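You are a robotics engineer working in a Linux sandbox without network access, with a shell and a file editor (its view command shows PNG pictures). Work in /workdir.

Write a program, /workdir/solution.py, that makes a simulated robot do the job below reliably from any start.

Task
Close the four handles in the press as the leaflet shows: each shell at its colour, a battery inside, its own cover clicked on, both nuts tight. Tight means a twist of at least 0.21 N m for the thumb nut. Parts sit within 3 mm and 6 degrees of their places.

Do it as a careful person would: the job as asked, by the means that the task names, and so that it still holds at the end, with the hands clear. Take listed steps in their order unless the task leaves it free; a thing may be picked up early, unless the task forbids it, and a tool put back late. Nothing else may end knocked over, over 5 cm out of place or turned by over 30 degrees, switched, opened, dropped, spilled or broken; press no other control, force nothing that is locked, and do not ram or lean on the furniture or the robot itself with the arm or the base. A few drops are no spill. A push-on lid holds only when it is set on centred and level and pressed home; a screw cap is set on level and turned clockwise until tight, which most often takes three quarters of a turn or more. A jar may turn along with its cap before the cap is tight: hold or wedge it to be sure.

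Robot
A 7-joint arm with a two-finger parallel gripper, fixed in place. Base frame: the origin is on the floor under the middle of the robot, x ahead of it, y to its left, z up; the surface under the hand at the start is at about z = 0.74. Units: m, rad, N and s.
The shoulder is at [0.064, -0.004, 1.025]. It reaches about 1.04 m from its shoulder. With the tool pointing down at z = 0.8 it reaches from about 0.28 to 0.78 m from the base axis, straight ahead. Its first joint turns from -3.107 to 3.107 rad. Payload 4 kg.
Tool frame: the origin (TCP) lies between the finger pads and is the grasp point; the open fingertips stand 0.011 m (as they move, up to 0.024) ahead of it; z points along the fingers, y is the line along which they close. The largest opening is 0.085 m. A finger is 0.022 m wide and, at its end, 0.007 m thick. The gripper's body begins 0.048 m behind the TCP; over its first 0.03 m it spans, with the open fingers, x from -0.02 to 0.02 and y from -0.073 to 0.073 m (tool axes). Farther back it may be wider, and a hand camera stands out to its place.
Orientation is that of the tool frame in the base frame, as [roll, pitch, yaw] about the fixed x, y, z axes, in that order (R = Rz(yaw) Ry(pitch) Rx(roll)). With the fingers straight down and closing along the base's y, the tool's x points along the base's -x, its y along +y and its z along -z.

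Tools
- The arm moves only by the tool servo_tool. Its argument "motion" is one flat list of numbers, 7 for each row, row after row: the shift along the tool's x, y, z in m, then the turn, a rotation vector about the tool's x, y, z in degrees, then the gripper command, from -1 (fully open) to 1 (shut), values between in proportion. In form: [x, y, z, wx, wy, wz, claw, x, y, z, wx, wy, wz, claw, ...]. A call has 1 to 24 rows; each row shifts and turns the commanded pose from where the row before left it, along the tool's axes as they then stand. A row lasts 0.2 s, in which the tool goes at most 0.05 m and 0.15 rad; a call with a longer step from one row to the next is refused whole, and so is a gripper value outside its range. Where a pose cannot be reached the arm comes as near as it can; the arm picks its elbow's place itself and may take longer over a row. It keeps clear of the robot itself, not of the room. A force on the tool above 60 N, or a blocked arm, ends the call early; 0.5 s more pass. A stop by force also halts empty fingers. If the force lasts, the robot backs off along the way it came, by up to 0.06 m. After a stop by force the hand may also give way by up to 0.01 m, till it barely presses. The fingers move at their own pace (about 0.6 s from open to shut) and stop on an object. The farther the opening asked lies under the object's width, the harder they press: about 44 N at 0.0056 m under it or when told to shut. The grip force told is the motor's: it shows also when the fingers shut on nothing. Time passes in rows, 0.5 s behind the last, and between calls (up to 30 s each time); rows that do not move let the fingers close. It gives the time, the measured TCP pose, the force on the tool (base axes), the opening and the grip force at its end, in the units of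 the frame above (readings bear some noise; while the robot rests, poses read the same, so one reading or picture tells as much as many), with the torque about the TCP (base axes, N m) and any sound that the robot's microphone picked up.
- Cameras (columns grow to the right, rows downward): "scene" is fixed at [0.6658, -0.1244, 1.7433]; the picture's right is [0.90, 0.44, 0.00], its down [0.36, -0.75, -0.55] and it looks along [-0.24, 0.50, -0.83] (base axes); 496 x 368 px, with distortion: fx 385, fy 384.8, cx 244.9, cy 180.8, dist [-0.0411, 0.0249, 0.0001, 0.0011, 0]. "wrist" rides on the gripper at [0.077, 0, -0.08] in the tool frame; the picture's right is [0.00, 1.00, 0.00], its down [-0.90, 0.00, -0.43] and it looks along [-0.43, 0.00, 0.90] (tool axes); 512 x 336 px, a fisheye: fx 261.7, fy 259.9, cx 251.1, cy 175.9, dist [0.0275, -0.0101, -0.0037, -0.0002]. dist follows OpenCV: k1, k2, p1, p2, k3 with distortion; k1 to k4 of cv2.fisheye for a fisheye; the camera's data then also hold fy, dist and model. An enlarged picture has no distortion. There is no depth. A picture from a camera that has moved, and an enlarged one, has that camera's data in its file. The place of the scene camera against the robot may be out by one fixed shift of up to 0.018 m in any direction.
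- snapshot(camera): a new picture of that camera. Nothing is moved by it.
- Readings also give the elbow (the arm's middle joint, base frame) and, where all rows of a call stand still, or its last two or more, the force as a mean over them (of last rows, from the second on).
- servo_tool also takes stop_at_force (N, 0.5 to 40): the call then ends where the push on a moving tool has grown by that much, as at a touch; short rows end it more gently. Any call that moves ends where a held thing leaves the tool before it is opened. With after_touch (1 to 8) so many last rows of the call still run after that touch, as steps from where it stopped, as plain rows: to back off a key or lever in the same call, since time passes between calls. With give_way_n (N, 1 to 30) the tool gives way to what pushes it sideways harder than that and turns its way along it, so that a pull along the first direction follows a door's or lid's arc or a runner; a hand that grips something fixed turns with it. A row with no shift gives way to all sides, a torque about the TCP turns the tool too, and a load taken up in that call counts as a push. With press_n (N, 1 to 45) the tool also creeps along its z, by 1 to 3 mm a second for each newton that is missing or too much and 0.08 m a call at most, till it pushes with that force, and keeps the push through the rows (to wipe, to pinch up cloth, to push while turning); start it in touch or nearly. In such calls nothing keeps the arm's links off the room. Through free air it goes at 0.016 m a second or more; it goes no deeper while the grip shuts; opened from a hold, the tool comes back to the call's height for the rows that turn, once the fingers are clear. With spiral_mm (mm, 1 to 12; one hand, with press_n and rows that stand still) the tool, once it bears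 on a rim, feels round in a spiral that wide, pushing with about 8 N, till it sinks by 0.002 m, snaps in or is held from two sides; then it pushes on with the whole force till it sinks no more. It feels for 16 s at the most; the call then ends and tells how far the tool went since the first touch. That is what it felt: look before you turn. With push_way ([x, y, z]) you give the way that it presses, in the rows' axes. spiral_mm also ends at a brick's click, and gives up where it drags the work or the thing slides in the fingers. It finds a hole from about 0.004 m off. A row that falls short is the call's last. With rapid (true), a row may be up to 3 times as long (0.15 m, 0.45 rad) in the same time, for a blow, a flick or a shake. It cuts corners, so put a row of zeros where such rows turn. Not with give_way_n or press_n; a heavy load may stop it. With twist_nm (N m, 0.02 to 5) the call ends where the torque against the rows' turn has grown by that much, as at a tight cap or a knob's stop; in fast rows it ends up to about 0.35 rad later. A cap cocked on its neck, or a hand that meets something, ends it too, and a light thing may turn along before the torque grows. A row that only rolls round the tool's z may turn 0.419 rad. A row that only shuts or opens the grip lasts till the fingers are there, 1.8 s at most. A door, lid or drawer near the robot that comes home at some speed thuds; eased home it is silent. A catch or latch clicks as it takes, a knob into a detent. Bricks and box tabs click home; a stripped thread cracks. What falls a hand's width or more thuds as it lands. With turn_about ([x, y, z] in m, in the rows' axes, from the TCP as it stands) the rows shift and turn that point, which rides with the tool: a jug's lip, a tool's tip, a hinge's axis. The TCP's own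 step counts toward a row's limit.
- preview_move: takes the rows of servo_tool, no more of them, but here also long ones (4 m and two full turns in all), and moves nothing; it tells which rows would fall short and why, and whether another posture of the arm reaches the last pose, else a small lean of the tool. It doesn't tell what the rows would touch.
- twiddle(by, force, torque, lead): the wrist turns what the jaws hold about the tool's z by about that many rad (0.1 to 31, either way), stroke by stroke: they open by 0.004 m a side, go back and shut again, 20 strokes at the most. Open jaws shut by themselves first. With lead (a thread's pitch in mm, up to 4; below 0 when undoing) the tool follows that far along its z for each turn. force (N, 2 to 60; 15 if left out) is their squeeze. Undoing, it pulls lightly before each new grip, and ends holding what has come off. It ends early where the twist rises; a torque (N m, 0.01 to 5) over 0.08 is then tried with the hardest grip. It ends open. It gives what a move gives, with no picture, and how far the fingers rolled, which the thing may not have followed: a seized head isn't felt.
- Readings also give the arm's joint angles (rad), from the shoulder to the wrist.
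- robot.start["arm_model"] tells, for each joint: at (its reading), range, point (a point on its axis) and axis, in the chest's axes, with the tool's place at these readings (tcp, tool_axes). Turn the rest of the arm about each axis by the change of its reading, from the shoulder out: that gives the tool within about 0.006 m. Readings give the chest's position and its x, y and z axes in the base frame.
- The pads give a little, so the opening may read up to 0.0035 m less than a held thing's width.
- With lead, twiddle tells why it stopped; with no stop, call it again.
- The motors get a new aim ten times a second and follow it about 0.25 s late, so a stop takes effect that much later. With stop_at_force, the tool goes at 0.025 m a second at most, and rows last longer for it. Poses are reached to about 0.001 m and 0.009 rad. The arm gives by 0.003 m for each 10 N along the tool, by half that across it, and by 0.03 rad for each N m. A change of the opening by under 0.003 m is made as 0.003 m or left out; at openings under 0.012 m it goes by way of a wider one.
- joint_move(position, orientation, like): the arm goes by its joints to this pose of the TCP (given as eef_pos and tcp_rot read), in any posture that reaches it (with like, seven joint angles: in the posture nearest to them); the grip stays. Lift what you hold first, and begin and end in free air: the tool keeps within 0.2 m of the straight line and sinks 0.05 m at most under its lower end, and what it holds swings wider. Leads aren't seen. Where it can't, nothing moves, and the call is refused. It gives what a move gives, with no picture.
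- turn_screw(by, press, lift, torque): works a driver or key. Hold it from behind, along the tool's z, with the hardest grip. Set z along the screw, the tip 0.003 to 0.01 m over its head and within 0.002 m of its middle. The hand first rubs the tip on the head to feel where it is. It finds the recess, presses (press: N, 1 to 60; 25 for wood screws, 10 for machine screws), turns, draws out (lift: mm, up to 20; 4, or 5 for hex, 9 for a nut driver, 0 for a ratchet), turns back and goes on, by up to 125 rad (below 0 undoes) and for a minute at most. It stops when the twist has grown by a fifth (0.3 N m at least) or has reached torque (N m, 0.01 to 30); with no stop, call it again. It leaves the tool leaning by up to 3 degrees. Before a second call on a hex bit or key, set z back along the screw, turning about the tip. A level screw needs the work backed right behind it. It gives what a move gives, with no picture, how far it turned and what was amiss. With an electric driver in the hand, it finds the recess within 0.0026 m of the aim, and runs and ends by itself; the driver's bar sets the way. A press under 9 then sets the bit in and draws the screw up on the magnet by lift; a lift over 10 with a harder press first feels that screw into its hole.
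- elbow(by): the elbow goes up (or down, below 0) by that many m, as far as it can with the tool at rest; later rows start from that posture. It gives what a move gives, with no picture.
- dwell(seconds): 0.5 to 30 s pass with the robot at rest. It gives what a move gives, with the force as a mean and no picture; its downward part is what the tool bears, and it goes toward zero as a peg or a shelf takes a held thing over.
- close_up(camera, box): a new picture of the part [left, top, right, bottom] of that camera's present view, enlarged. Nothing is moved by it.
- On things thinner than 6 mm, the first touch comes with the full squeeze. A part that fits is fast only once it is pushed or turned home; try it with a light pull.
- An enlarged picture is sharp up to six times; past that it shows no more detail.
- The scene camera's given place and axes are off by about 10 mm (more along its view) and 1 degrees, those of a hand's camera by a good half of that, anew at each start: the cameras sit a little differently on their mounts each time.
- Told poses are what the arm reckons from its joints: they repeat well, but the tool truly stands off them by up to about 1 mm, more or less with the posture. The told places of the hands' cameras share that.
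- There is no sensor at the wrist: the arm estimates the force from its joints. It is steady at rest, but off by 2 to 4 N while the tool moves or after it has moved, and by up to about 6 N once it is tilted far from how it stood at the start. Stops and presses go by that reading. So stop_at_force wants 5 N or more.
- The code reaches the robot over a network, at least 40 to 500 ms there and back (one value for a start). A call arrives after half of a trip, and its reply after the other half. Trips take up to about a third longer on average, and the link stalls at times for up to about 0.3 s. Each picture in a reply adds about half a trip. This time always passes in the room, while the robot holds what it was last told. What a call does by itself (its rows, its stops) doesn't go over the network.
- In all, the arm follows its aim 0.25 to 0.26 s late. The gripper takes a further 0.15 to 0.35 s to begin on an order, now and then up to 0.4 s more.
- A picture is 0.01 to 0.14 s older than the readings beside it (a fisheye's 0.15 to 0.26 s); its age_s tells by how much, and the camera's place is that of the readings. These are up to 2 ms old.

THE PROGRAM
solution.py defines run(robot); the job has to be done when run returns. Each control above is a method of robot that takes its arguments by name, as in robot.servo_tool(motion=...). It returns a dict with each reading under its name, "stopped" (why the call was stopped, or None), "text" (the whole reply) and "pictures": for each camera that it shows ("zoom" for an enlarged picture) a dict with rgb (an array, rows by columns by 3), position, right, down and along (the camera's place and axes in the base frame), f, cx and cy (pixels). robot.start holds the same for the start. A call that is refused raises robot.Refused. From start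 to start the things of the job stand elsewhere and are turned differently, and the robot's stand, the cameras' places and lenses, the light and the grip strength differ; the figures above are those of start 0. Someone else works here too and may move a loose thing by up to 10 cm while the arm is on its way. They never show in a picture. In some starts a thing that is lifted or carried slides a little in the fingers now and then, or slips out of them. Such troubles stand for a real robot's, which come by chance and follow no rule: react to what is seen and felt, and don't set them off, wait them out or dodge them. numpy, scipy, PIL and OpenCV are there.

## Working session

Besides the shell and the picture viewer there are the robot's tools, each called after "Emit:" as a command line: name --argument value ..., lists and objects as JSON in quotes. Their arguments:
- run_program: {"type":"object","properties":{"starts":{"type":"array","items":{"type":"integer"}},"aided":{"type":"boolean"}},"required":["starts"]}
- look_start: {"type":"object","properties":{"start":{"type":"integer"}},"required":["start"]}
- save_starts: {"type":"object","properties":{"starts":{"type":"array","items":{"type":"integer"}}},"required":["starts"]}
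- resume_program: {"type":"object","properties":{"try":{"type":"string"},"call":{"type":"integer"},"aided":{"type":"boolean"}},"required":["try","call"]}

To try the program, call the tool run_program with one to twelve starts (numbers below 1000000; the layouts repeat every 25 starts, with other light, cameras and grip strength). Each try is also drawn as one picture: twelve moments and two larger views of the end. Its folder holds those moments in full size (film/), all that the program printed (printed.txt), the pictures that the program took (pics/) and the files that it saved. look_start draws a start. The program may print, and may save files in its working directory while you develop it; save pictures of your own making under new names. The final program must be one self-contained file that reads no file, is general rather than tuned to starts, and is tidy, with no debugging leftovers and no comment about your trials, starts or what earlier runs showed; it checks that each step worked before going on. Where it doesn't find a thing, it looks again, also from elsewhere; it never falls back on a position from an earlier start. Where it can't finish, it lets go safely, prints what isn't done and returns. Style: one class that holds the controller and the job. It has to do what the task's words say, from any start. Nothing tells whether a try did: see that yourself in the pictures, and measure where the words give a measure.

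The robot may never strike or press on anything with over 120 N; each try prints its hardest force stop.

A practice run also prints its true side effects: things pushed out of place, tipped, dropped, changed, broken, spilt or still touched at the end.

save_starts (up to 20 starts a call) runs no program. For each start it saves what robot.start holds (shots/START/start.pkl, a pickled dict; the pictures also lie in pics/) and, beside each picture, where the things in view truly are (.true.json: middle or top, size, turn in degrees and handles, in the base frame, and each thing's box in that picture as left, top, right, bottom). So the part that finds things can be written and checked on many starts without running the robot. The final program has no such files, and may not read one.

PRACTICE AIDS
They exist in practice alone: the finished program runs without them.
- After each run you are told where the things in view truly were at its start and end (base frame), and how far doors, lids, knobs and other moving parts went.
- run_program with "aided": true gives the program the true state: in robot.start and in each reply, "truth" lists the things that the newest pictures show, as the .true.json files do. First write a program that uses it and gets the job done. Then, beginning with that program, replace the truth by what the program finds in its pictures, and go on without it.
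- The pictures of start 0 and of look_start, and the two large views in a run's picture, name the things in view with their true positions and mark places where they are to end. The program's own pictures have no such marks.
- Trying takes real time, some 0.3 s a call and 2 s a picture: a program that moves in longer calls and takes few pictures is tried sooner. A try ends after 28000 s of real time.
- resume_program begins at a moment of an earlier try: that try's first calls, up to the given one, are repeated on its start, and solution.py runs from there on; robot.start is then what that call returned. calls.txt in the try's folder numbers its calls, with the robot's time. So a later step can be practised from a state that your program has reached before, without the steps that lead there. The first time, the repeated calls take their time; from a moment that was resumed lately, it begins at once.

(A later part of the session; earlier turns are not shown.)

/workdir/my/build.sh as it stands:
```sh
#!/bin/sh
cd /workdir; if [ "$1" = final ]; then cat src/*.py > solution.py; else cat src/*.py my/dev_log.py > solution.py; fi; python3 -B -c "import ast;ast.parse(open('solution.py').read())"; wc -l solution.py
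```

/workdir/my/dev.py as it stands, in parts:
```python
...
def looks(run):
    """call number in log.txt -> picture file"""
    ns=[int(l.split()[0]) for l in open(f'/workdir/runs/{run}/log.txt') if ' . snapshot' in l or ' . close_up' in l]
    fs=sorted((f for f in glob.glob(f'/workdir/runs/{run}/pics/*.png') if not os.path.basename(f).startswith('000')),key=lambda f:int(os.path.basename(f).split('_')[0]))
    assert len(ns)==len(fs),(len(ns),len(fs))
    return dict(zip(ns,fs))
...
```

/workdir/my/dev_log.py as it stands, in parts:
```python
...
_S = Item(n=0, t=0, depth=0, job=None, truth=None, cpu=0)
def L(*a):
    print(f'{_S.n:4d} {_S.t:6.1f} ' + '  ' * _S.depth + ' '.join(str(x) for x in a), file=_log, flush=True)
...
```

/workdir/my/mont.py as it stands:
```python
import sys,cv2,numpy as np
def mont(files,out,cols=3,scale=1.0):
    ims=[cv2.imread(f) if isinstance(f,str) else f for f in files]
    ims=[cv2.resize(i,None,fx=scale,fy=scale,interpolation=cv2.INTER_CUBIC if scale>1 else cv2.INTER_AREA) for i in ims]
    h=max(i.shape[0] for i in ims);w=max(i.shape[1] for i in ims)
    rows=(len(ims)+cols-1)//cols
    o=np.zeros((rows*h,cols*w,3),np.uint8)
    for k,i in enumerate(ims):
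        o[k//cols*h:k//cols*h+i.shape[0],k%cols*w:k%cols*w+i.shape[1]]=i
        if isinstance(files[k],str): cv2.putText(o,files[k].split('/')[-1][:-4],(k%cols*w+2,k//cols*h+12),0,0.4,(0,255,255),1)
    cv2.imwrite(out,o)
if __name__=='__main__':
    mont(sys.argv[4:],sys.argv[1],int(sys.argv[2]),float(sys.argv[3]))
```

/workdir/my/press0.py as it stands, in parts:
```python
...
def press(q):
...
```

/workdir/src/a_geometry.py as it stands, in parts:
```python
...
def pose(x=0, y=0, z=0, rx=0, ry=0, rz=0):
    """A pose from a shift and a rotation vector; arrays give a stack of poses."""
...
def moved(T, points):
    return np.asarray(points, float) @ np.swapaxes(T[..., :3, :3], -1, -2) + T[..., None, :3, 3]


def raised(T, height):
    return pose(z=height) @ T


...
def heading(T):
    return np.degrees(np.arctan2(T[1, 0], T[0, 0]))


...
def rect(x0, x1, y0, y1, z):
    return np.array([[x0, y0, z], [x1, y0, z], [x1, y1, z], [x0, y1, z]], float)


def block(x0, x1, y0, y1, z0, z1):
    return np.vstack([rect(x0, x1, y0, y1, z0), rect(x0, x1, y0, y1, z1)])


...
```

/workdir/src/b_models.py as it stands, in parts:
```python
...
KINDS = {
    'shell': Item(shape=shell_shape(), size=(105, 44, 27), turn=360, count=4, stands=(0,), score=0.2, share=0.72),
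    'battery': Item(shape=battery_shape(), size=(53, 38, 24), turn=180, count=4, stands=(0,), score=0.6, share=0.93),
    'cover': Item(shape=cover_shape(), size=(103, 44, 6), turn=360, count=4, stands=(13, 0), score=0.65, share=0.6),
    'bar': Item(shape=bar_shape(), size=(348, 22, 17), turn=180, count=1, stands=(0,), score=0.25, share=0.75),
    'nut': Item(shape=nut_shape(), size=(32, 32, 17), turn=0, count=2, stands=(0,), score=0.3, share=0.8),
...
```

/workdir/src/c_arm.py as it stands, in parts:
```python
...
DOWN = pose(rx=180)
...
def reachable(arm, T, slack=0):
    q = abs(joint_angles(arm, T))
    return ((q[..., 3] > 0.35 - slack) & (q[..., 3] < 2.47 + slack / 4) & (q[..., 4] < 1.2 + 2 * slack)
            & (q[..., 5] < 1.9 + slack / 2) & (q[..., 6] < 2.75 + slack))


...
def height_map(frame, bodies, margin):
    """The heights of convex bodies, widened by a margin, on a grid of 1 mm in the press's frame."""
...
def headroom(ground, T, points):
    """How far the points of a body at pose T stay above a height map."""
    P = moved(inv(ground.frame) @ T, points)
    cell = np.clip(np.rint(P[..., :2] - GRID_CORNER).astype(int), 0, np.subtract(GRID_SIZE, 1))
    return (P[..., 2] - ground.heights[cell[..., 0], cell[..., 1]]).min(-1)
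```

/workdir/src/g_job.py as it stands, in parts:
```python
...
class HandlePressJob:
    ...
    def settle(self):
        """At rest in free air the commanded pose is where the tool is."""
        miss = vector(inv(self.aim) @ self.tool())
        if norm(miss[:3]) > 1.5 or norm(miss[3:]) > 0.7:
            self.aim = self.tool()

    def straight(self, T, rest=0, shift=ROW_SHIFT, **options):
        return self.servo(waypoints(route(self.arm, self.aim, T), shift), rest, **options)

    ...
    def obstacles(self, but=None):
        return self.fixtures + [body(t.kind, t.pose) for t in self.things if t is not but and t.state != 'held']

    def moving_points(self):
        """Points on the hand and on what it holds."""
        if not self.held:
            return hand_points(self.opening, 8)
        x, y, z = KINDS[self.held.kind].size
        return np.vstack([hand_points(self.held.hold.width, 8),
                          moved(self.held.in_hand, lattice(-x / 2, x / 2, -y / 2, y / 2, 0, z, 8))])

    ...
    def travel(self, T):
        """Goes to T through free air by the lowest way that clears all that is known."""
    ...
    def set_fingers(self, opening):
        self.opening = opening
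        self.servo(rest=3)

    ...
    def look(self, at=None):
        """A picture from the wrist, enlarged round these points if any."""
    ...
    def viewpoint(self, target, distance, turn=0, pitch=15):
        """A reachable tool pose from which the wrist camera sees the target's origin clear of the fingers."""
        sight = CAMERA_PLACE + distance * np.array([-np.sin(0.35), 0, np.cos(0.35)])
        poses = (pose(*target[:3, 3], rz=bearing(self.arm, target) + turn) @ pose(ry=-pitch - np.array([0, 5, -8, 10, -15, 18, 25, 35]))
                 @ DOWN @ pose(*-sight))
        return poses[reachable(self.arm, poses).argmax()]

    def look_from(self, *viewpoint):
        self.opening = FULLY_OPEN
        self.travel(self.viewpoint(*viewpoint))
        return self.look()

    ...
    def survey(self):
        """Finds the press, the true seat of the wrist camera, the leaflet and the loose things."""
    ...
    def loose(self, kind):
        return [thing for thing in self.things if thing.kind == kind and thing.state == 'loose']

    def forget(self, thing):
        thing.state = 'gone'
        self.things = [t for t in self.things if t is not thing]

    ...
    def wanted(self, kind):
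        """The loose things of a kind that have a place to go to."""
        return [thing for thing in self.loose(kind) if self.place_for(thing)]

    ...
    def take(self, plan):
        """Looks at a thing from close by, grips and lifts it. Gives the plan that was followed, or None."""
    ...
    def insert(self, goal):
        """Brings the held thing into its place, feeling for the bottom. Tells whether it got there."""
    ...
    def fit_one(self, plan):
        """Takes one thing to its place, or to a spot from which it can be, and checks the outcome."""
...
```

View /tmp/m.png

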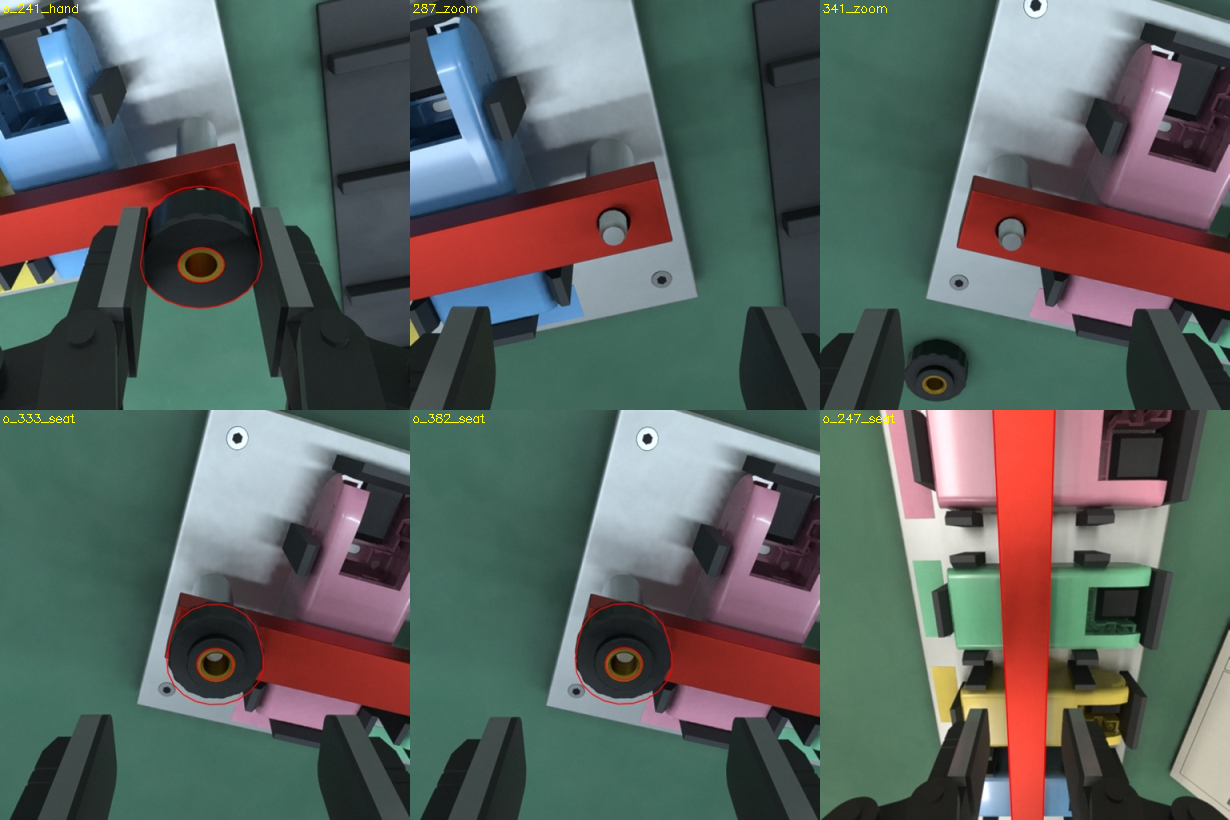

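```bash
cd /workdir; cat > solution.py <<'E'
import numpy as np
def run(robot):
    def sv(rows,tag,**k):
        o=robot.servo_tool(motion=np.ravel(rows).tolist(),**k)
        n=[t for t in o.get('truth',[]) if 'nut' in t['name'] and t['centre'][2]>0.8]
        print(tag,np.round(np.array(o['eef_pos'])*1e3,1),o['contact_force'],'Mz',o['moment'][2],'q7 %.2f'%o['joint angles'][6],o['grip_width'],(o['stopped'] or '')[:50],o.get('heard') or '',*[(t['centre'],t['tilt']) for t in n])
        return o
    z=lambda d,r=0:[0,0,d/1e3,0,0,r,1]
    sv([z(0)]*2,'rest',press_n=5)
    for i in range(7):
        sv([z(0,12)]*2,'turn',press_n=5)
        o=sv([z(-1.5),z(-1.5),z(-1.5),z(0),z(0)],'   pull')
        sv([z(2),z(2)],'   back')
E
```

```text
(no output)
```

Emit:
resume_program --try "015_start30" --call 243 --aided true

```text
start 30: the program ran to its end; ended at 583 s after 22 calls; force stops 0; side effects: cp nut is still touched; picture: runs/016_start30/film.png
truly, at the start (base frame, m): pink handle shell middle [0.332, 0.556, 0.754], turned -17.0 degrees; battery pack middle [0.289, 0.377, 0.752], turned 47.0 degrees; green handle shell middle [0.243, 0.43, 0.754], turned 30.0 degrees; battery pack middle [0.352, 0.327, 0.752], turned 44.0 degrees; yellow handle shell middle [0.184, 0.598, 0.754], turned -57.0 degrees; battery pack middle [0.417, 0.246, 0.752], turned 17.0 degrees; blue handle shell middle [0.149, 0.48, 0.754], turned 54.0 degrees; battery pack middle [0.513, 0.179, 0.752], turned 29.0 degrees; clamp bar middle [0.307, 0.237, 0.748], turned -46.0 degrees; pink handle cover middle [0.594, 0.023, 0.756], turned 43.0 degrees; green handle cover middle [0.699, 0.122, 0.756], turned 43.0 degrees; yellow handle cover middle [0.542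, 0.078, 0.756], turned 43.0 degrees; blue handle cover middle [0.646, 0.177, 0.756], turned 43.0 degrees; thumb nut middle [0.062, 0.549, 0.748], turned 76.0 degrees; thumb nut middle [0.768, 0.041, 0.748], turned -101.0 degrees; cover rest middle [0.621, 0.101, 0.746], turned -47.0 degrees
truly, at the end (base frame, m): pink handle shell middle [0.416, 0.452, 0.767], turned 45.0 degrees; green handle shell middle [0.465, 0.403, 0.767], turned 45.0 degrees; yellow handle shell middle [0.515, 0.353, 0.767], turned 45.0 degrees; blue handle shell middle [0.565, 0.303, 0.767], turned 45.0 degrees; clamp bar middle [0.481, 0.368, 0.796], turned 135.0 degrees; pink handle cover middle [0.415, 0.451, 0.784], turned 45.0 degrees; green handle cover middle [0.464, 0.402, 0.784], turned 45.0 degrees; yellow handle cover middle [0.514, 0.352, 0.784], turned 45.0 degrees; blue handle cover middle [0.564, 0.302, 0.784], turned 45.0 degrees; thumb nut middle [0.593, 0.257, 0.82], turned -152.0 degrees; thumb nut middle [0.768, 0.041, 0.748], turned -101.0 degrees; cover rest middle [0.621, 0.101, 0.746], turned -47.0 degrees; leaflet middle [0.669, 0.575, 0.873], turned -56.0 degrees
rest [593.6 257.  838.4] [0.0, -0.3, 5.7] Mz -0.11 q7 0.11 0.0308   ([0.593, 0.257, 0.82], 0)
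turn [593.7 256.8 838.3] [0.1, -0.6, 4.5] Mz 0.07 q7 -0.24 0.0308   ([0.593, 0.257, 0.82], 0)
   pull [593.7 256.8 838.3] [2.2, 1.5, -1.5] Mz 0.06 q7 -0.24 0.0308   ([0.593, 0.257, 0.82], 0)
   back [593.7 256.8 838.3] [0.3, 0.8, 4.9] Mz 0.05 q7 -0.24 0.0308   ([0.593, 0.257, 0.82], 0)
turn [593.6 256.6 838.2] [-0.4, -0.4, 6.1] Mz -0.14 q7 -0.61 0.0308   ([0.593, 0.257, 0.82], 0)
   pull [593.6 256.6 838.2] [2.5, 1.4, -2.2] Mz -0.11 q7 -0.61 0.0308   ([0.593, 0.257, 0.82], 0)
   back [593.6 256.6 838.2] [0.5, 0.8, 4.2] Mz -0.12 q7 -0.61 0.0308   ([0.593, 0.257, 0.82], 0)
turn [593.5 256.5 838.1] [-1.3, 1.3, 4.7] Mz -0.05 q7 -0.97 0.0308   ([0.593, 0.257, 0.82], 0)
   pull [593.4 256.5 838.1] [2.2, 3.1, -2.1] Mz -0.06 q7 -0.97 0.0308   ([0.593, 0.257, 0.82], 0)
   back [593.4 256.5 838.1] [-0.2, 2.2, 4.8] Mz -0.07 q7 -0.97 0.0308   ([0.593, 0.257, 0.82], 0)
turn [593.3 256.5 838. ] [-0.8, 2.0, 4.5] Mz -0.05 q7 -1.34 0.0308   ([0.593, 0.257, 0.82], 0)
   pull [593.3 256.6 838. ] [1.5, 2.4, -2.1] Mz -0.06 q7 -1.34 0.0308   ([0.593, 0.257, 0.82], 0)
   back [593.3 256.6 838. ] [0.1, 1.9, 3.7] Mz -0.08 q7 -1.34 0.0308   ([0.593, 0.257, 0.82], 0)
turn [593.2 256.6 837.9] [1.6, 0.9, 4.2] Mz -0.07 q7 -1.71 0.0308   ([0.593, 0.257, 0.82], 0)
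   pull [593.3 256.6 837.9] [4.0, 2.9, -4.1] Mz -0.1 q7 -1.71 0.0308   ([0.593, 0.257, 0.82], 0)
   back [593.3 256.6 837.9] [1.2, 2.1, 2.4] Mz -0.12 q7 -1.72 0.0308   ([0.593, 0.257, 0.82], 0)
turn [593.5 256.6 838. ] [1.6, 0.8, 4.6] Mz -0.09 q7 -2.08 0.0308   ([0.593, 0.257, 0.82], 0)
   pull [593.4 256.6 838. ] [3.8, 1.6, -1.9] Mz -0.11 q7 -2.08 0.0308   ([0.593, 0.257, 0.82], 0)
   back [593.4 256.6 838. ] [1.8, 1.0, 4.5] Mz -0.12 q7 -2.08 0.0308   ([0.593, 0.257, 0.82], 0)
turn [593.4 256.6 837.9] [-0.1, 1.7, 4.4] Mz -0.02 q7 -2.45 0.0308   ([0.593, 0.257, 0.82], 0)
   pull [593.4 256.7 837.9] [2.7, 2.4, -2.6] Mz 0.0 q7 -2.45 0.0308   ([0.593, 0.257, 0.82], 0)
   back [593.5 256.7 837.9] [0.8, 2.0, 3.9] Mz 0.0 q7 -2.45 0.0308   ([0.593, 0.257, 0.82], 0)
```

```bash
cd /workdir; my/lg 015_start27 43 50;  my/lg 015_start33 91 98; my/lg 015_start35 293 300; my/lg 015_start36 130 137; python3 - <<'E'
import sys; sys.path.insert(0,'my')
from dev import *
fs=[]
for r,n in (('015_start27',45),('015_start33',93),('015_start35',295),('015_start36',132)):
    lk=looks(r);k=[c for c in lk if c>n];fs+=[lk[k[0]]]
mont(fs,'/tmp/m.png',2,1.3)
E
```

```text
 43 147.5 . servo 3 [-94.7 259.8 17.6 0.1 -0.1 -96.4] w=43.5 F=[ 0.5 -0.3 0.7] q3=0.24 q7=-2.06
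 44 148.9 . servo 4 [-94.9 260.7 52.6 0.1 -0.1 -96.4] w=43.5 F=[-2. -1. -1.7] q3=0.27 q7=-2.08
 44 148.9 > insert [ 8.7 35. 0. 0. 0. 0. ]
 45 152.6 . servo 16 [-1.3 34.3 80.7 0.2 0.1 -0.2] w=31.9 F=[-1. 1.7 0.9] q3=-0.18 q7=-0.23 stopped=stopped in row 16: the held thing left the tool; the commanded pose is now the measured on
 45 152.6 > lose
 45 152.6 forget <green shell gone [-97.3 249.8 -13.2 0. 0. -95.9]>
 46 154.1 . servo 3 [-1.2 34.6 80.7 0.1 0.1 -0.3] w=42.4 F=[-0.1 1.9 1.5] q3=-0.18 q7=-0.23
 47 155.3 . servo 3 [ -1. 34.6 100.9 0.1 0. -0.3] w=42.4 F=[-2.2 0.3 -2.2] q3=-0.18 q7=-0.23
 48 157.1 . servo 6 [-31.6 31.1 171.2 -0.2 -15. 6.3] w=85.1 F=[-1.5 0.8 -0.7] q3=-0.23 q7=-0.14
 49 157.1 observe (8.1s) {'shell': 2, 'battery': 4, 'cover': 4, 'bar': 1, 'nut': 2}
 49 157.1 < lose None (8.2s)
 49 157.1 ! NOT HOLDING
 49 157.1 < insert False (8.3s)
 49 157.1 > search <function HandlePressJob.fit_all.<locals>.<lambda> at 0x7f27af218360>
 49 157.1 < search True (0.0s)
 49 157.1 > fit_one plan(<pink shell loose [103.5 198.7 -13.7 0. 0. 84.1]> hold=[-10. 0. 40.7 -0. 0. 0. ] h=19 open=64 goal=True cost=4.3)
 50 169.3 . servo 14 [102.4 188.3 86.7 0. -0.2 83.8] w=64.0 F=[-2. -2.9 0.4] q3=-0.50 q7=0.89
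 91 239.3 . servo 3 [-108.1 108.9 25. -0. 0.1 10.9] w=37.8 F=[-0.3 0.2 0.9] q3=0.23 q7=0.15
 92 240.8 . servo 4 [-107.8 108.2 59.8 -0. 0.1 10.9] w=37.8 F=[ 0.2 1. -0.4] q3=0.24 q7=0.13
 92 240.8 > insert [ -8.8 -104.8 1.6 0. 0. 0. ]
 93 242.8 . servo 15 [-59.6 4.3 94.4 0.2 -0.1 5.5] w=14.0 F=[0. 0.7 0.7] q3=0.29 q7=0.26 stopped=stopped in row 7: the held thing left the tool; the commanded pose is now the measured one st
 93 242.8 > lose
 93 242.8 forget <black battery gone [-107.4 108.3 -13.7 0. 0. 10.6]>
 94 244.4 . servo 3 [-59.6 4.3 94.5 0.1 -0.1 5.4] w=24.2 F=[0.8 0.5 0.6] q3=0.29 q7=0.26
 95 245.8 . servo 3 [-59.6 3.8 114.2 0.1 -0.2 5.4] w=24.2 F=[-1.3 1.1 -0.4] q3=0.30 q7=0.25
 96 247.7 . servo 6 [-89.9 3.3 172.2 0.2 -14.8 2.3] w=85.0 F=[0.3 0.5 0. ] q3=0.32 q7=0.21
 97 247.7 forget <black battery gone [-106.4 23.5 -13.6 0. 0. -11.6]>
 97 247.7 take_note <black battery loose [-109.7 16.5 -13.6 0. 0. -7.7]>
 97 247.7 observe (5.8s) {'shell': 0, 'battery': 3, 'cover': 4, 'bar': 1, 'nut': 2}
 97 247.7 < lose None (5.9s)
 97 247.7 ! NOT HOLDING
 97 247.7 < insert False (6.0s)
 97 247.7 > search <function HandlePressJob.fit_all.<locals>.<lambda> at 0x7fbeda003c40>
 97 247.7 < search True (0.0s)
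 97 247.7 > fit_one plan(<black battery loose [-109.7 16.5 -13.6 0. 0. -7.7]> hold=[ 0. 0. 37.5 -0. 0. 0. ] h=15 open=58 goal=True cost=0.0)
 98 255.8 . servo 6 [-110. 16.1 83.9 -0.1 -0.1 -7.5] w=58.5 F=[-0.5 0.9 1. ] q3=0.35 q7=0.05
 293 838.0 . servo 3 {'stop_at_force': 12} [ 9.9 373.1 11.7 0. 0.3 25.1] w=52.1 F=[ 0.5 -0.1 0.5] q3=-0.18 q7=-0.11
 294 839.9 . servo 3 [ 9.9 373. 12.5 0. 0.3 25.1] w=30.8 F=[ 0.4 -0.1 0.6] q3=-0.18 q7=-0.11
 295 841.6 . servo 4 [ 10.1 372.9 47.3 0. 0.3 25.1] w=0.0 F=[ 0.9 -1.7 0.1] q3=-0.18 q7=-0.10 stopped=stopped in row 4: the held thing left the tool; the commanded pose is now the measured o
 295 841.6 > lose
 295 841.6 forget <black nut gone [ 10.4 373.6 -13.4 0. 0. -20. ]>
 296 843.2 . servo 3 [ 10.3 372.9 47.6 0. 0.3 25.1] w=10.1 F=[ 0.9 -1.6 0.1] q3=-0.18 q7=-0.10
 297 844.7 . servo 3 [ 10.4 372.9 67.4 0. 0.2 25.1] w=10.1 F=[0.5 0.4 0.4] q3=-0.18 q7=-0.10
 298 846.7 . servo 6 [-16.4 359. 172.3 -0. -14.8 28.2] w=85.1 F=[-1.5 -0.4 0. ] q3=-0.21 q7=-0.11
 299 846.7 observe (0.1s) {'shell': 0, 'battery': 0, 'cover': 0, 'bar': 0, 'nut': 0}
 299 846.7 < lose None (0.2s)
 299 846.7 ! NOT HOLDING
 299 846.7 < take None (0.5s)
 299 846.7 > search <function HandlePressJob.fit_all.<locals>.<lambda> at 0x7fac71984360>
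 300 849.7 . servo 8 [-172.8 363.5 191.5 -0.1 -14.9 36.2] w=85.1 F=[-1.5 -2.6 0.2] q3=-0.28 q7=-0.17
 130 303.6 . servo 3 [-118.5 -171.6 24.2 -0.2 0.1 -42.1] w=37.9 F=[1.1 1. 0.9] q3=0.23 q7=-0.17
 131 305.0 . servo 4 [-118.5 -171.6 59.3 -0.1 0.1 -42.1] w=37.9 F=[ 1.4 -0.1 0.1] q3=0.25 q7=-0.19
 131 305.0 > insert [-8.2 34.7 1.6 0. 0. -0. ]
 132 306.5 . servo 15 [ -84.4 -107.9 86.7 -0.7 -0. -29.1] w=13.9 F=[ 0.2 0.4 -0.2] q3=0.21 q7=-0.18 stopped=stopped in row 5: the held thing left the tool; the commanded pose is now the meas
 132 306.5 > lose
 132 306.5 forget <black battery gone [-118.3 -171.4 -13.6 0. 0. -42.2]>
 133 308.2 . servo 3 [ -84.4 -107.6 86.5 -0.6 -0.1 -29.2] w=24.0 F=[1.4 0.1 0.4] q3=0.21 q7=-0.18
 134 309.5 . servo 3 [ -84.5 -108.2 107.3 -0.5 -0.2 -29.2] w=24.0 F=[ 1.1 -0.9 0.5] q3=0.21 q7=-0.19
 135 311.5 . servo 7 [-114.1 -102.4 171.8 -0.3 -15.1 -11.2] w=85.2 F=[ 1.2 -1.3 1. ] q3=0.13 q7=0.07
 136 311.5 take_note <black battery loose [-136.2 -128.8 -13.6 0. 0. 131.1]>
 136 311.5 observe (6.3s) {'shell': 0, 'battery': 2, 'cover': 4, 'bar': 1, 'nut': 2}
 136 311.5 < lose None (6.4s)
 136 311.5 ! NOT HOLDING
 136 311.5 < insert False (6.5s)
 136 311.5 > search <function HandlePressJob.fit_all.<locals>.<lambda> at 0x7f5d06f93c40>
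 136 311.5 < search True (0.0s)
 136 311.5 > fit_one plan(<black battery loose [-136.2 -128.8 -13.6 0. 0. 131.1]> hold=[ -0. -0. 37.5 -0. -0. 180. ] h=15 open=58 goal=True cost=0.1)
 137 320.4 . servo 9 [-135.8 -128.9 83.7 0.2 -0.2 -48.8] w=58.3 F=[2. 0.4 0.6] q3=0.28 q7=-0.38
```

View /tmp/m.png

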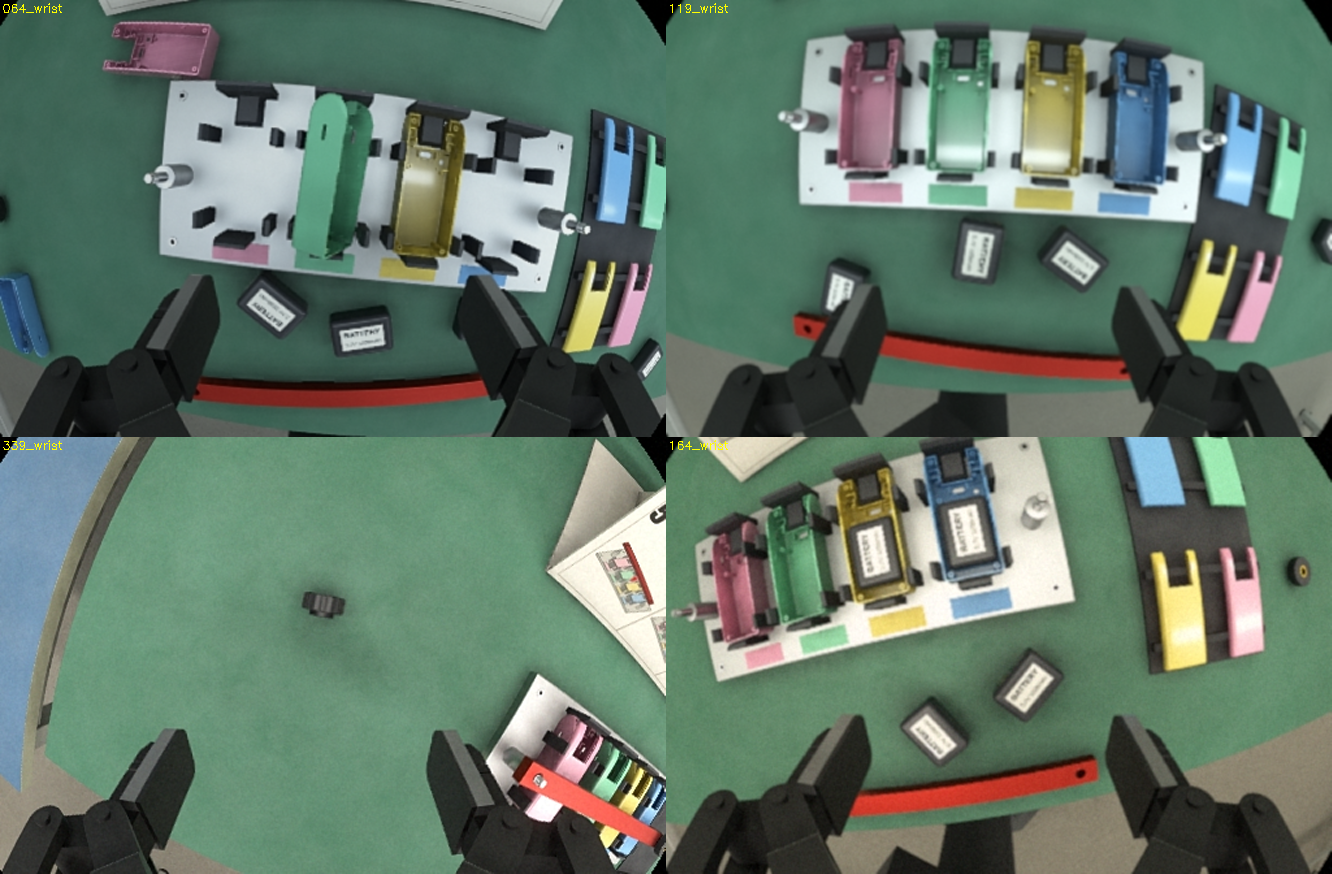

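```bash
cd /workdir; cat > /tmp/t.py <<'E'
def TEST(job):
    import copy
    rnd=np.random.default_rng(int(job.robot.start['pictures']['scene']['rgb'].astype(int).sum()))
    job.survey()
    stage=int(rnd.choice([0,2,3,4,5,7,8,9,10,12])); L('STAGE',stage); done=0
    for kind in ('shell','battery','cover'):
        for _ in range(8):
            if sum(t.state=='placed' for t in job.things)>=stage or not job.wanted(kind): break
            job.fit_one(min(map(job.plan,job.wanted(kind)),key=lambda p:p.cost))
    kinds=[k for k in KINDS if job.loose(k)]
    order=[kinds[0]]+[k for k in kinds[1:] if k!='bar']+['bar']+kinds[:1]+[k for k in ('cover','nut') if k in kinds]
    for n,kind in enumerate(order):
        if not job.wanted(kind): continue
        plans=[p for p in map(job.plan,job.wanted(kind)) if p.cost<np.inf]
        if not plans: continue
        plan=job.take(min(plans,key=lambda p:p.cost))
        if not plan: continue
        t=plan.thing
        for _ in range(200):
            if n in (0,2) : xy=job.press@pose(rnd.uniform(-70,50),rnd.uniform(-150,150))
            elif kind=='bar': xy=job.press@pose(rnd.uniform(-170,-110),rnd.uniform(-50,50))
            else: xy=job.press@pose(rnd.uniform(-150,80),rnd.choice([-1,1,1])*rnd.uniform(200,420))
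            a=rnd.uniform(50,100)*(0.4 if n==0 else 1)*rnd.choice([-1,1])
            tilt=pose(rx=a*0.85) if kind=='bar' or rnd.random()<0.5 else pose(ry=-abs(a))
            yaw=heading(job.press)+90 if kind=='bar' else rnd.uniform(0,360)
            T=pose(*xy[:2,3],760,rz=yaw)@tilt@DOWN
            ground=height_map(job.press,job.obstacles(),6);T=raised(T,6-headroom(ground,T,job.moving_points()))
            if reachable(job.arm,T) and reachable(job.arm,raised(T,50)) and T[2,3]<860: break
        job.travel(raised(T,40));job.straight(T,rest=1)
        if job.held:
            job.held=None;job.forget(t);job.set_fingers(85);job.straight(raised(job.aim@pose(z=-45),40),rest=2);job.settle()
        at=pose(*T[:2,3],job.press[2,3]);views=[job.look_from(at,270)]
        tr=[x for x in (_S.truth or []) if kind in x['name'].replace('cover rest','') and (t.colour in ('black','red') or t.colour in x['name'])
            and all(norm(np.array(x['centre'][:2])*1e3-o.pose[:2,3])>8 for o in job.things if o.kind==kind)]
        tr=min(tr,key=lambda x:norm(np.array(x['centre'][:2])*1e3-at[:2,3])) if tr else None
        if tr: at=pose(*np.array(tr['centre'])*1e3)@pose(*rnd.uniform(-12,12,3))
        for turn,pitch in ((-70,-8),(0,45),(70,-8)):
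            job.opening=85;job.travel(job.viewpoint(at,230,turn,pitch))
            views.append(job.look(None if kind=='bar' else moved(at,block(-70,70,-70,70,-20,20))))
        L('CASE',n,kind,t.colour,tr)
        _pk.dump(dict(kind=kind,colour=t.colour,truth=tr,drop=T,at=at,views=[Item(lens=v.lens,tool=v.tool) for v in views],
                      job={k:v for k,v in vars(job).items() if k not in('robot','state')}),open(f'case_{n}.pkl','wb'))
        if tr: job.fixtures.append(moved(pose(*np.array(tr['centre'][:2])*1e3,0,rz=tr['yaw']),rect(-tr['size'][0]*500,tr['size'][0]*500,-25,25,tr['foot_top_z'][1]*1e3)))
E
my/build.sh; cat /tmp/t.py >> solution.py; cp /tmp/t.py my/drop_test.py
```

```text
1464 solution.py
```

Emit:
run_program --starts '[50,51,52,53,54,55,56,57,58,60]' --aided true

```text
start 50: the program ran to its end; ended at 760 s after 300 calls; force stops 0; side effects: none; picture: runs/017_start50/film.png
truly, at the start (base frame, m): pink handle shell middle [0.37, 0.768, 0.754], turned 104.0 degrees; battery pack middle [0.279, 0.455, 0.752], turned 18.0 degrees; green handle shell middle [0.215, 0.639, 0.754], turned 34.0 degrees; battery pack middle [0.332, 0.409, 0.752], turned 53.0 degrees; yellow handle shell middle [0.227, 0.833, 0.754], turned 105.0 degrees; battery pack middle [0.402, 0.368, 0.752], turned -133.0 degrees; blue handle shell middle [0.127, 0.551, 0.754], turned -88.0 degrees; battery pack middle [0.465, 0.281, 0.752], turned 61.0 degrees; clamp bar middle [0.276, 0.317, 0.748], turned -46.0 degrees; pink handle cover middle [0.58, 0.158, 0.756], turned 45.0 degrees; green handle cover middle [0.683, 0.259, 0.756], turned 45.0 degrees; yellow handle cover middle [0.527, 0.212, 0.756], turned 45.0 degrees; blue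 handle cover middle [0.629, 0.313, 0.756], turned 45.0 degrees; thumb nut middle [0.115, 0.748, 0.748], turned -132.0 degrees; thumb nut middle [0.88, 0.255, 0.748], turned 2.0 degrees; cover rest middle [0.606, 0.237, 0.746], turned -45.0 degrees
truly, at the end (base frame, m):

start 51: the program ran to its end; ended at 600 s after 203 calls; force stops 0; side effects: cp nut on the floor; picture: runs/017_start51/film.png
truly, at the start (base frame, m): pink handle shell middle [0.252, 0.599, 0.754], turned 29.0 degrees; battery pack middle [0.248, 0.421, 0.752], turned -26.0 degrees; green handle shell middle [0.165, 0.488, 0.754], turned -77.0 degrees; battery pack middle [0.324, 0.382, 0.752], turned 53.0 degrees; yellow handle shell middle [0.253, 0.735, 0.754], turned 62.0 degrees; battery pack middle [0.383, 0.324, 0.752], turned 47.0 degrees; blue handle shell middle [0.077, 0.662, 0.754], turned 166.0 degrees; battery pack middle [0.455, 0.217, 0.752], turned -59.0 degrees; clamp bar middle [0.19, 0.344, 0.748], turned -43.0 degrees; pink handle cover middle [0.597, 0.126, 0.756], turned 43.0 degrees; green handle cover middle [0.702, 0.224, 0.756], turned 43.0 degrees; yellow handle cover middle [0.545, 0.182, 0.756], turned 43.0 degrees; blue handle cover middle [0.65, 0.28, 0.756], turned 43.0 degrees; thumb nut middle [0.141, 0.763, 0.748], turned -151.0 degrees; thumb nut middle [0.609, 0.008, 0.748], turned 14.0 degrees; cover rest middle [0.625, 0.204, 0.746], turned -47.0 degrees
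truly, at the end (base frame, m):

start 52: the program ran to its end; ended at 684 s after 289 calls; force stops 0; side effects: none; picture: runs/017_start52/film.png
truly, at the start (base frame, m): pink handle shell middle [0.659, 0.218, 0.754], turned 84.0 degrees; battery pack middle [0.449, -0.097, 0.752], turned 90.0 degrees; green handle shell middle [0.458, 0.271, 0.754], turned -96.0 degrees; battery pack middle [0.447, 0.095, 0.752], turned 54.0 degrees; yellow handle shell middle [0.578, 0.391, 0.754], turned 109.0 degrees; battery pack middle [0.43, 0.016, 0.752], turned -75.0 degrees; blue handle shell middle [0.371, 0.409, 0.754], turned -171.0 degrees; battery pack middle [0.383, -0.401, 0.752], turned 147.0 degrees; clamp bar middle [0.357, 0.012, 0.748], turned 97.0 degrees; pink handle cover middle [0.467, -0.306, 0.756], turned 2.0 degrees; green handle cover middle [0.611, -0.302, 0.756], turned 2.0 degrees; yellow handle cover middle [0.465, -0.23, 0.756], turned 2.0 degrees; blue handle cover middle [0.608, -0.226, 0.756], turned 2.0 degrees; thumb nut middle [0.499, 0.445, 0.748], turned 176.0 degrees; thumb nut middle [0.532, -0.425, 0.748], turned 78.0 degrees; cover rest middle [0.539, -0.266, 0.746], turned -88.0 degrees
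truly, at the end (base frame, m): pink handle shell middle [0.563, 0.125, 0.768], turned 0.0 degrees; green handle shell middle [0.564, 0.055, 0.768], turned 0.0 degrees; battery pack middle [0.546, -0.016, 0.768], turned 1.0 degrees; yellow handle shell middle [0.563, -0.016, 0.768], turned 0.0 degrees; battery pack middle [0.547, 0.125, 0.768], turned 0.0 degrees; blue handle shell middle [0.564, -0.085, 0.767], turned 0.0 degrees; clamp bar middle [0.644, -0.125, 0.76], turned -94.0 degrees; pink handle cover middle [0.462, -0.385, 0.752], turned -90.0 degrees; green handle cover middle [0.532, 0.074, 0.791], turned 178.0 degrees; yellow handle cover middle [0.585, -0.373, 0.745], turned -35.0 degrees; blue handle cover middle [0.563, -0.085, 0.784], turned 0.0 degrees; thumb nut middle [0.53, -0.18, 0.748], turned -87.0 degrees; thumb nut middle [0.497, -0.367, 0.748], turned 10.0 degrees; cover rest middle [0.539, -0.266, 0.746], turned -88.0 degrees

start 53: the program ran to its end; ended at 666 s after 279 calls; force stops 1, the hardest at 66 N; side effects: none; picture: runs/017_start53/film.png
truly, at the start (base frame, m): pink handle shell middle [0.375, 0.588, 0.754], turned -96.0 degrees; battery pack middle [0.184, 0.43, 0.752], turned -134.0 degrees; green handle shell middle [0.281, 0.484, 0.754], turned 12.0 degrees; battery pack middle [0.504, 0.286, 0.752], turned -41.0 degrees; yellow handle shell middle [0.257, 0.657, 0.754], turned 8.0 degrees; battery pack middle [0.376, 0.321, 0.752], turned -60.0 degrees; blue handle shell middle [0.126, 0.555, 0.754], turned -137.0 degrees; battery pack middle [0.545, 0.082, 0.752], turned 145.0 degrees; clamp bar middle [0.371, 0.241, 0.748], turned -42.0 degrees; pink handle cover middle [0.674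, 0.121, 0.756], turned 41.0 degrees; green handle cover middle [0.782, 0.216, 0.756], turned 41.0 degrees; yellow handle cover middle [0.623, 0.178, 0.756], turned 41.0 degrees; blue handle cover middle [0.732, 0.273, 0.756], turned 41.0 degrees; thumb nut middle [0.195, 0.79, 0.748], turned 48.0 degrees; thumb nut middle [0.863, 0.132, 0.748], turned 16.0 degrees
truly, at the end (base frame, m): pink handle shell middle [0.429, 0.524, 0.776], turned 83.0 degrees; battery pack middle [0.423, 0.286, 0.759], turned -55.0 degrees; green handle shell middle [0.5, 0.437, 0.767], turned 46.0 degrees; yellow handle shell middle [0.468, 0.506, 0.798], turned 78.0 degrees; battery pack middle [0.538, 0.376, 0.766], turned -135.0 degrees; blue handle shell middle [0.599, 0.338, 0.767], turned 45.0 degrees; clamp bar middle [0.371, 0.241, 0.748], turned -42.0 degrees; pink handle cover middle [0.499, 0.285, 0.753], turned 47.0 degrees; green handle cover middle [0.499, 0.436, 0.784], turned 45.0 degrees; yellow handle cover middle [0.549, 0.387, 0.777], turned 45.0 degrees; blue handle cover middle [0.599, 0.338, 0.784], turned 45.0 degrees; thumb nut middle [0.195, 0.79, 0.748], turned 48.0 degrees; thumb nut middle [0.863, 0.132, 0.748], turned 16.0 degrees; leaflet middle [0.726, 0.566, 0.873], turned -38.0 degrees; cover rest middle [0.704, 0.198, 0.746], turned -49.0 degrees
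^^^^^^^^^^^
  File "solution.py", line 1445, in g
    _dump(self, f's_{_S.n:03d}.pkl'); return f(self, *a, **k)
                                             ~^^^^^^^^^^^^^^^
  File "solution.py", line 1411, in g
    try: o = f(self, *a, **k)
             ~^^^^^^^^^^^^^^^
  File "solution.py", line 1298, in fit_one
    plan = self.take(plan)
  File "solution.py", line 1411, in g
    try: o = f(self, *a, **k)
             ~^^^^^^^^^^^^^^^
  File "solution.py", line 1071, in take
    thing = plan.thing
            ^^^^^^^^^^
AttributeError: 'types.SimpleNamespace' object has no attribute 'thing'

start 54: the program ran to its end; ended at 639 s after 255 calls; force stops 3, the hardest at 71 N; side effects: cp nut on the floor; picture: runs/017_start54/film.png
truly, at the start (base frame, m): pink handle shell middle [0.321, 0.664, 0.754], turned 29.0 degrees; battery pack middle [0.071, 0.457, 0.752], turned -75.0 degrees; green handle shell middle [0.159, 0.564, 0.754], turned 45.0 degrees; battery pack middle [0.5, 0.521, 0.752], turned -89.0 degrees; yellow handle shell middle [0.198, 0.725, 0.754], turned -91.0 degrees; battery pack middle [0.443, 0.155, 0.752], turned 69.0 degrees; blue handle shell middle [0.031, 0.686, 0.754], turned -146.0 degrees; battery pack middle [0.562, 0.013, 0.752], turned 136.0 degrees; clamp bar middle [0.277, 0.327, 0.748], turned -36.0 degrees; pink handle cover middle [0.588, 0.177, 0.756], turned 46.0 degrees; green handle cover middle [0.687, 0.28, 0.756], turned 46.0 degrees; yellow handle cover middle [0.533, 0.229, 0.756], turned 46.0 degrees; blue handle cover middle [0.633, 0.333, 0.756], turned 46.0 degrees; thumb nut middle [0.091, 0.758, 0.748], turned -131.0 degrees; thumb nut middle [0.68, 0.037, 0.748], turned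 44.0 degrees; cover rest middle [0.611, 0.256, 0.746], turned -44.0 degrees
truly, at the end (base frame, m):

start 55: the program ran to its end; ended at 396 s after 170 calls; force stops 0; side effects: none; picture: runs/017_start55/film.png
truly, at the start (base frame, m): pink handle shell middle [0.332, 0.556, 0.754], turned -17.0 degrees; battery pack middle [0.289, 0.377, 0.752], turned 47.0 degrees; green handle shell middle [0.243, 0.43, 0.754], turned 30.0 degrees; battery pack middle [0.352, 0.327, 0.752], turned 44.0 degrees; yellow handle shell middle [0.184, 0.598, 0.754], turned -57.0 degrees; battery pack middle [0.417, 0.246, 0.752], turned 17.0 degrees; blue handle shell middle [0.149, 0.48, 0.754], turned 54.0 degrees; battery pack middle [0.513, 0.179, 0.752], turned 29.0 degrees; clamp bar middle [0.307, 0.237, 0.748], turned -46.0 degrees; pink handle cover middle [0.594, 0.023, 0.756], turned 43.0 degrees; green handle cover middle [0.699, 0.122, 0.756], turned 43.0 degrees; yellow handle cover middle [0.542, 0.078, 0.756], turned 43.0 degrees; blue handle cover middle [0.646, 0.177, 0.756], turned 43.0 degrees; thumb nut middle [0.062, 0.549, 0.748], turned 76.0 degrees; thumb nut middle [0.768, 0.041, 0.748], turned -101.0 degrees
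truly, at the end (base frame, m): pink handle shell middle [0.416, 0.452, 0.768], turned 45.0 degrees; battery pack middle [0.289, 0.377, 0.752], turned 47.0 degrees; green handle shell middle [0.466, 0.402, 0.768], turned 45.0 degrees; battery pack middle [0.623, 0.202, 0.769], turned 154.0 degrees; yellow handle shell middle [0.515, 0.353, 0.768], turned 45.0 degrees; battery pack middle [0.417, 0.246, 0.752], turned 17.0 degrees; blue handle shell middle [0.565, 0.303, 0.768], turned 45.0 degrees; battery pack middle [0.513, 0.179, 0.752], turned 29.0 degrees; clamp bar middle [0.307, 0.237, 0.748], turned -46.0 degrees; pink handle cover middle [0.594, 0.023, 0.756], turned 43.0 degrees; green handle cover middle [0.74, 0.153, 0.753], turned 32.0 degrees; yellow handle cover middle [0.542, 0.078, 0.756], turned 43.0 degrees; blue handle cover middle [0.652, 0.172, 0.756], turned 48.0 degrees; thumb nut middle [0.529, 0.321, 0.783], turned -153.0 degrees; thumb nut middle [0.768, 0.041, 0.748], turned -101.0 degrees; leaflet middle [0.669, 0.575, 0.873], turned -56.0 degrees

start 56: the program ran to its end; ended at 624 s after 273 calls; force stops 0; side effects: none; picture: runs/017_start56/film.png
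truly, at the start (base frame, m): pink handle shell middle [0.303, 0.492, 0.754], turned 34.0 degrees; battery pack middle [0.064, 0.606, 0.752], turned 161.0 degrees; green handle shell middle [0.251, 0.349, 0.754], turned 174.0 degrees; battery pack middle [0.332, 0.265, 0.752], turned 58.0 degrees; yellow handle shell middle [0.226, 0.629, 0.754], turned 17.0 degrees; battery pack middle [0.414, 0.212, 0.752], turned -69.0 degrees; blue handle shell middle [0.08, 0.476, 0.754], turned 60.0 degrees; battery pack middle [0.477, 0.13, 0.752], turned -36.0 degrees; clamp bar middle [0.349, 0.132, 0.748], turned -44.0 degrees; pink handle cover middle [0.603, 0.011, 0.756], turned 49.0 degrees; green handle cover middle [0.697, 0.12, 0.756], turned 49.0 degrees; yellow handle cover middle [0.546, 0.06, 0.756], turned 49.0 degrees; blue handle cover middle [0.639, 0.169, 0.756], turned 49.0 degrees; thumb nut middle [0.315, 0.686, 0.748], turned -178.0 degrees; thumb nut middle [0.805, 0.03, 0.748], turned -57.0 degrees; cover rest middle [0.622, 0.091, 0.746], turned -41.0 degrees
truly, at the end (base frame, m): pink handle shell middle [0.379, 0.416, 0.767], turned 45.0 degrees; battery pack middle [0.419, 0.355, 0.768], turned 45.0 degrees; green handle shell middle [0.43, 0.367, 0.767], turned 45.0 degrees; yellow handle shell middle [0.48, 0.317, 0.768], turned 45.0 degrees; battery pack middle [0.368, 0.403, 0.768], turned -134.0 degrees; blue handle shell middle [0.529, 0.267, 0.767], turned 45.0 degrees; battery pack middle [0.467, 0.305, 0.768], turned 45.0 degrees; clamp bar middle [0.384, 0.481, 0.788], turned 131.0 degrees; pink handle cover middle [0.564, 0.159, 0.753], turned 61.0 degrees; green handle cover middle [0.404, 0.357, 0.789], turned -35.0 degrees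; yellow handle cover middle [0.546, 0.057, 0.756], turned 41.0 degrees; blue handle cover middle [0.528, 0.266, 0.784], turned 45.0 degrees; thumb nut middle [0.45, 0.155, 0.748], turned 155.0 degrees; thumb nut middle [0.607, 0.084, 0.756], turned -91.0 degrees; cover rest middle [0.622, 0.091, 0.746], turned -41.0 degrees; leaflet middle [0.586, 0.536, 0.873], turned -34.0 degrees

start 57: the program ran to its end; ended at 633 s after 271 calls; force stops 0; side effects: none; picture: runs/017_start57/film.png
truly, at the start (base frame, m): pink handle shell middle [0.224, 0.624, 0.754], turned -142.0 degrees; battery pack middle [0.158, 0.438, 0.752], turned 46.0 degrees; green handle shell middle [0.117, 0.535, 0.754], turned -18.0 degrees; battery pack middle [0.257, 0.358, 0.752], turned -12.0 degrees; yellow handle shell middle [0.134, 0.776, 0.754], turned -155.0 degrees; battery pack middle [0.356, 0.266, 0.752], turned -118.0 degrees; blue handle shell middle [0.007, 0.579, 0.754], turned 58.0 degrees; battery pack middle [0.356, 0.096, 0.752], turned 48.0 degrees; clamp bar middle [0.184, 0.313, 0.748], turned -40.0 degrees; pink handle cover middle [0.497, 0.114, 0.756], turned 49.0 degrees; green handle cover middle [0.591, 0.223, 0.756], turned 49.0 degrees; yellow handle cover middle [0.439, 0.164, 0.756], turned 49.0 degrees; blue handle cover middle [0.534, 0.273, 0.756], turned 49.0 degrees; thumb nut middle [0.071, 0.678, 0.748], turned 55.0 degrees; thumb nut middle [0.605, 0.076, 0.748], turned 12.0 degrees; cover rest middle [0.516, 0.195, 0.746], turned -41.0 degrees
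truly, at the end (base frame, m):

start 58: the program ran to its end; ended at 607 s after 215 calls; force stops 0; side effects: none; picture: runs/017_start58/film.png
truly, at the start (base frame, m): pink handle shell middle [0.261, 0.629, 0.754], turned 135.0 degrees; battery pack middle [0.296, 0.408, 0.752], turned 56.0 degrees; green handle shell middle [0.231, 0.501, 0.754], turned 110.0 degrees; battery pack middle [0.357, 0.348, 0.752], turned -146.0 degrees; yellow handle shell middle [0.239, 0.758, 0.754], turned 145.0 degrees; battery pack middle [0.414, 0.281, 0.752], turned 101.0 degrees; blue handle shell middle [0.101, 0.529, 0.754], turned 46.0 degrees; battery pack middle [0.677, 0.055, 0.752], turned 100.0 degrees; clamp bar middle [0.28, 0.274, 0.748], turned -50.0 degrees; pink handle cover middle [0.54, 0.097, 0.756], turned 38.0 degrees; green handle cover middle [0.654, 0.185, 0.756], turned 38.0 degrees; yellow handle cover middle [0.494, 0.157, 0.756], turned 38.0 degrees; blue handle cover middle [0.608, 0.245, 0.756], turned 38.0 degrees; thumb nut middle [0.098, 0.647, 0.748], turned 177.0 degrees; thumb nut middle [0.822, 0.154, 0.748], turned 60.0 degrees; cover rest middle [0.575, 0.172, 0.746], turned -52.0 degrees
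truly, at the end (base frame, m): pink handle shell middle [0.38, 0.487, 0.768], turned 45.0 degrees; battery pack middle [0.227, 0.665, 0.752], turned -74.0 degrees; green handle shell middle [0.43, 0.437, 0.768], turned 45.0 degrees; battery pack middle [0.357, 0.348, 0.752], turned -146.0 degrees; yellow handle shell middle [0.479, 0.388, 0.768], turned 45.0 degrees; battery pack middle [0.419, 0.283, 0.752], turned 114.0 degrees; blue handle shell middle [0.529, 0.338, 0.768], turned 45.0 degrees; battery pack middle [0.677, 0.055, 0.752], turned 100.0 degrees; clamp bar middle [0.285, 0.313, 0.751], turned -48.0 degrees; pink handle cover middle [0.54, 0.097, 0.756], turned 38.0 degrees; green handle cover middle [0.164, 0.47, 0.743], turned -165.0 degrees; yellow handle cover middle [0.344, 0.395, 0.766], turned 2.0 degrees; blue handle cover middle [0.608, 0.245, 0.756], turned 38.0 degrees; thumb nut middle [0.175, 0.617, 0.756], turned -83.0 degrees

start 60: the program ran to its end; ended at 703 s after 295 calls; force stops 0; side effects: none; picture: runs/017_start60/film.png
truly, at the start (base frame, m): pink handle shell middle [0.374, 0.608, 0.754], turned 48.0 degrees; battery pack middle [0.208, 0.642, 0.752], turned 13.0 degrees; green handle shell middle [0.276, 0.486, 0.754], turned -95.0 degrees; battery pack middle [0.354, 0.388, 0.752], turned 15.0 degrees; yellow handle shell middle [0.415, 0.715, 0.754], turned -60.0 degrees; battery pack middle [0.434, 0.324, 0.752], turned -104.0 degrees; blue handle shell middle [0.117, 0.567, 0.754], turned 114.0 degrees; battery pack middle [0.522, 0.224, 0.752], turned -98.0 degrees; clamp bar middle [0.348, 0.264, 0.748], turned 130.0 degrees; pink handle cover middle [0.663, 0.086, 0.756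], turned 45.0 degrees; green handle cover middle [0.765, 0.188, 0.756], turned 45.0 degrees; yellow handle cover middle [0.609, 0.14, 0.756], turned 45.0 degrees; blue handle cover middle [0.711, 0.241, 0.756], turned 45.0 degrees; thumb nut middle [0.224, 0.77, 0.748], turned 148.0 degrees; thumb nut middle [0.681, -0.023, 0.748], turned -37.0 degrees; cover rest middle [0.688, 0.165, 0.746], turned -45.0 degrees
truly, at the end (base frame, m):
```

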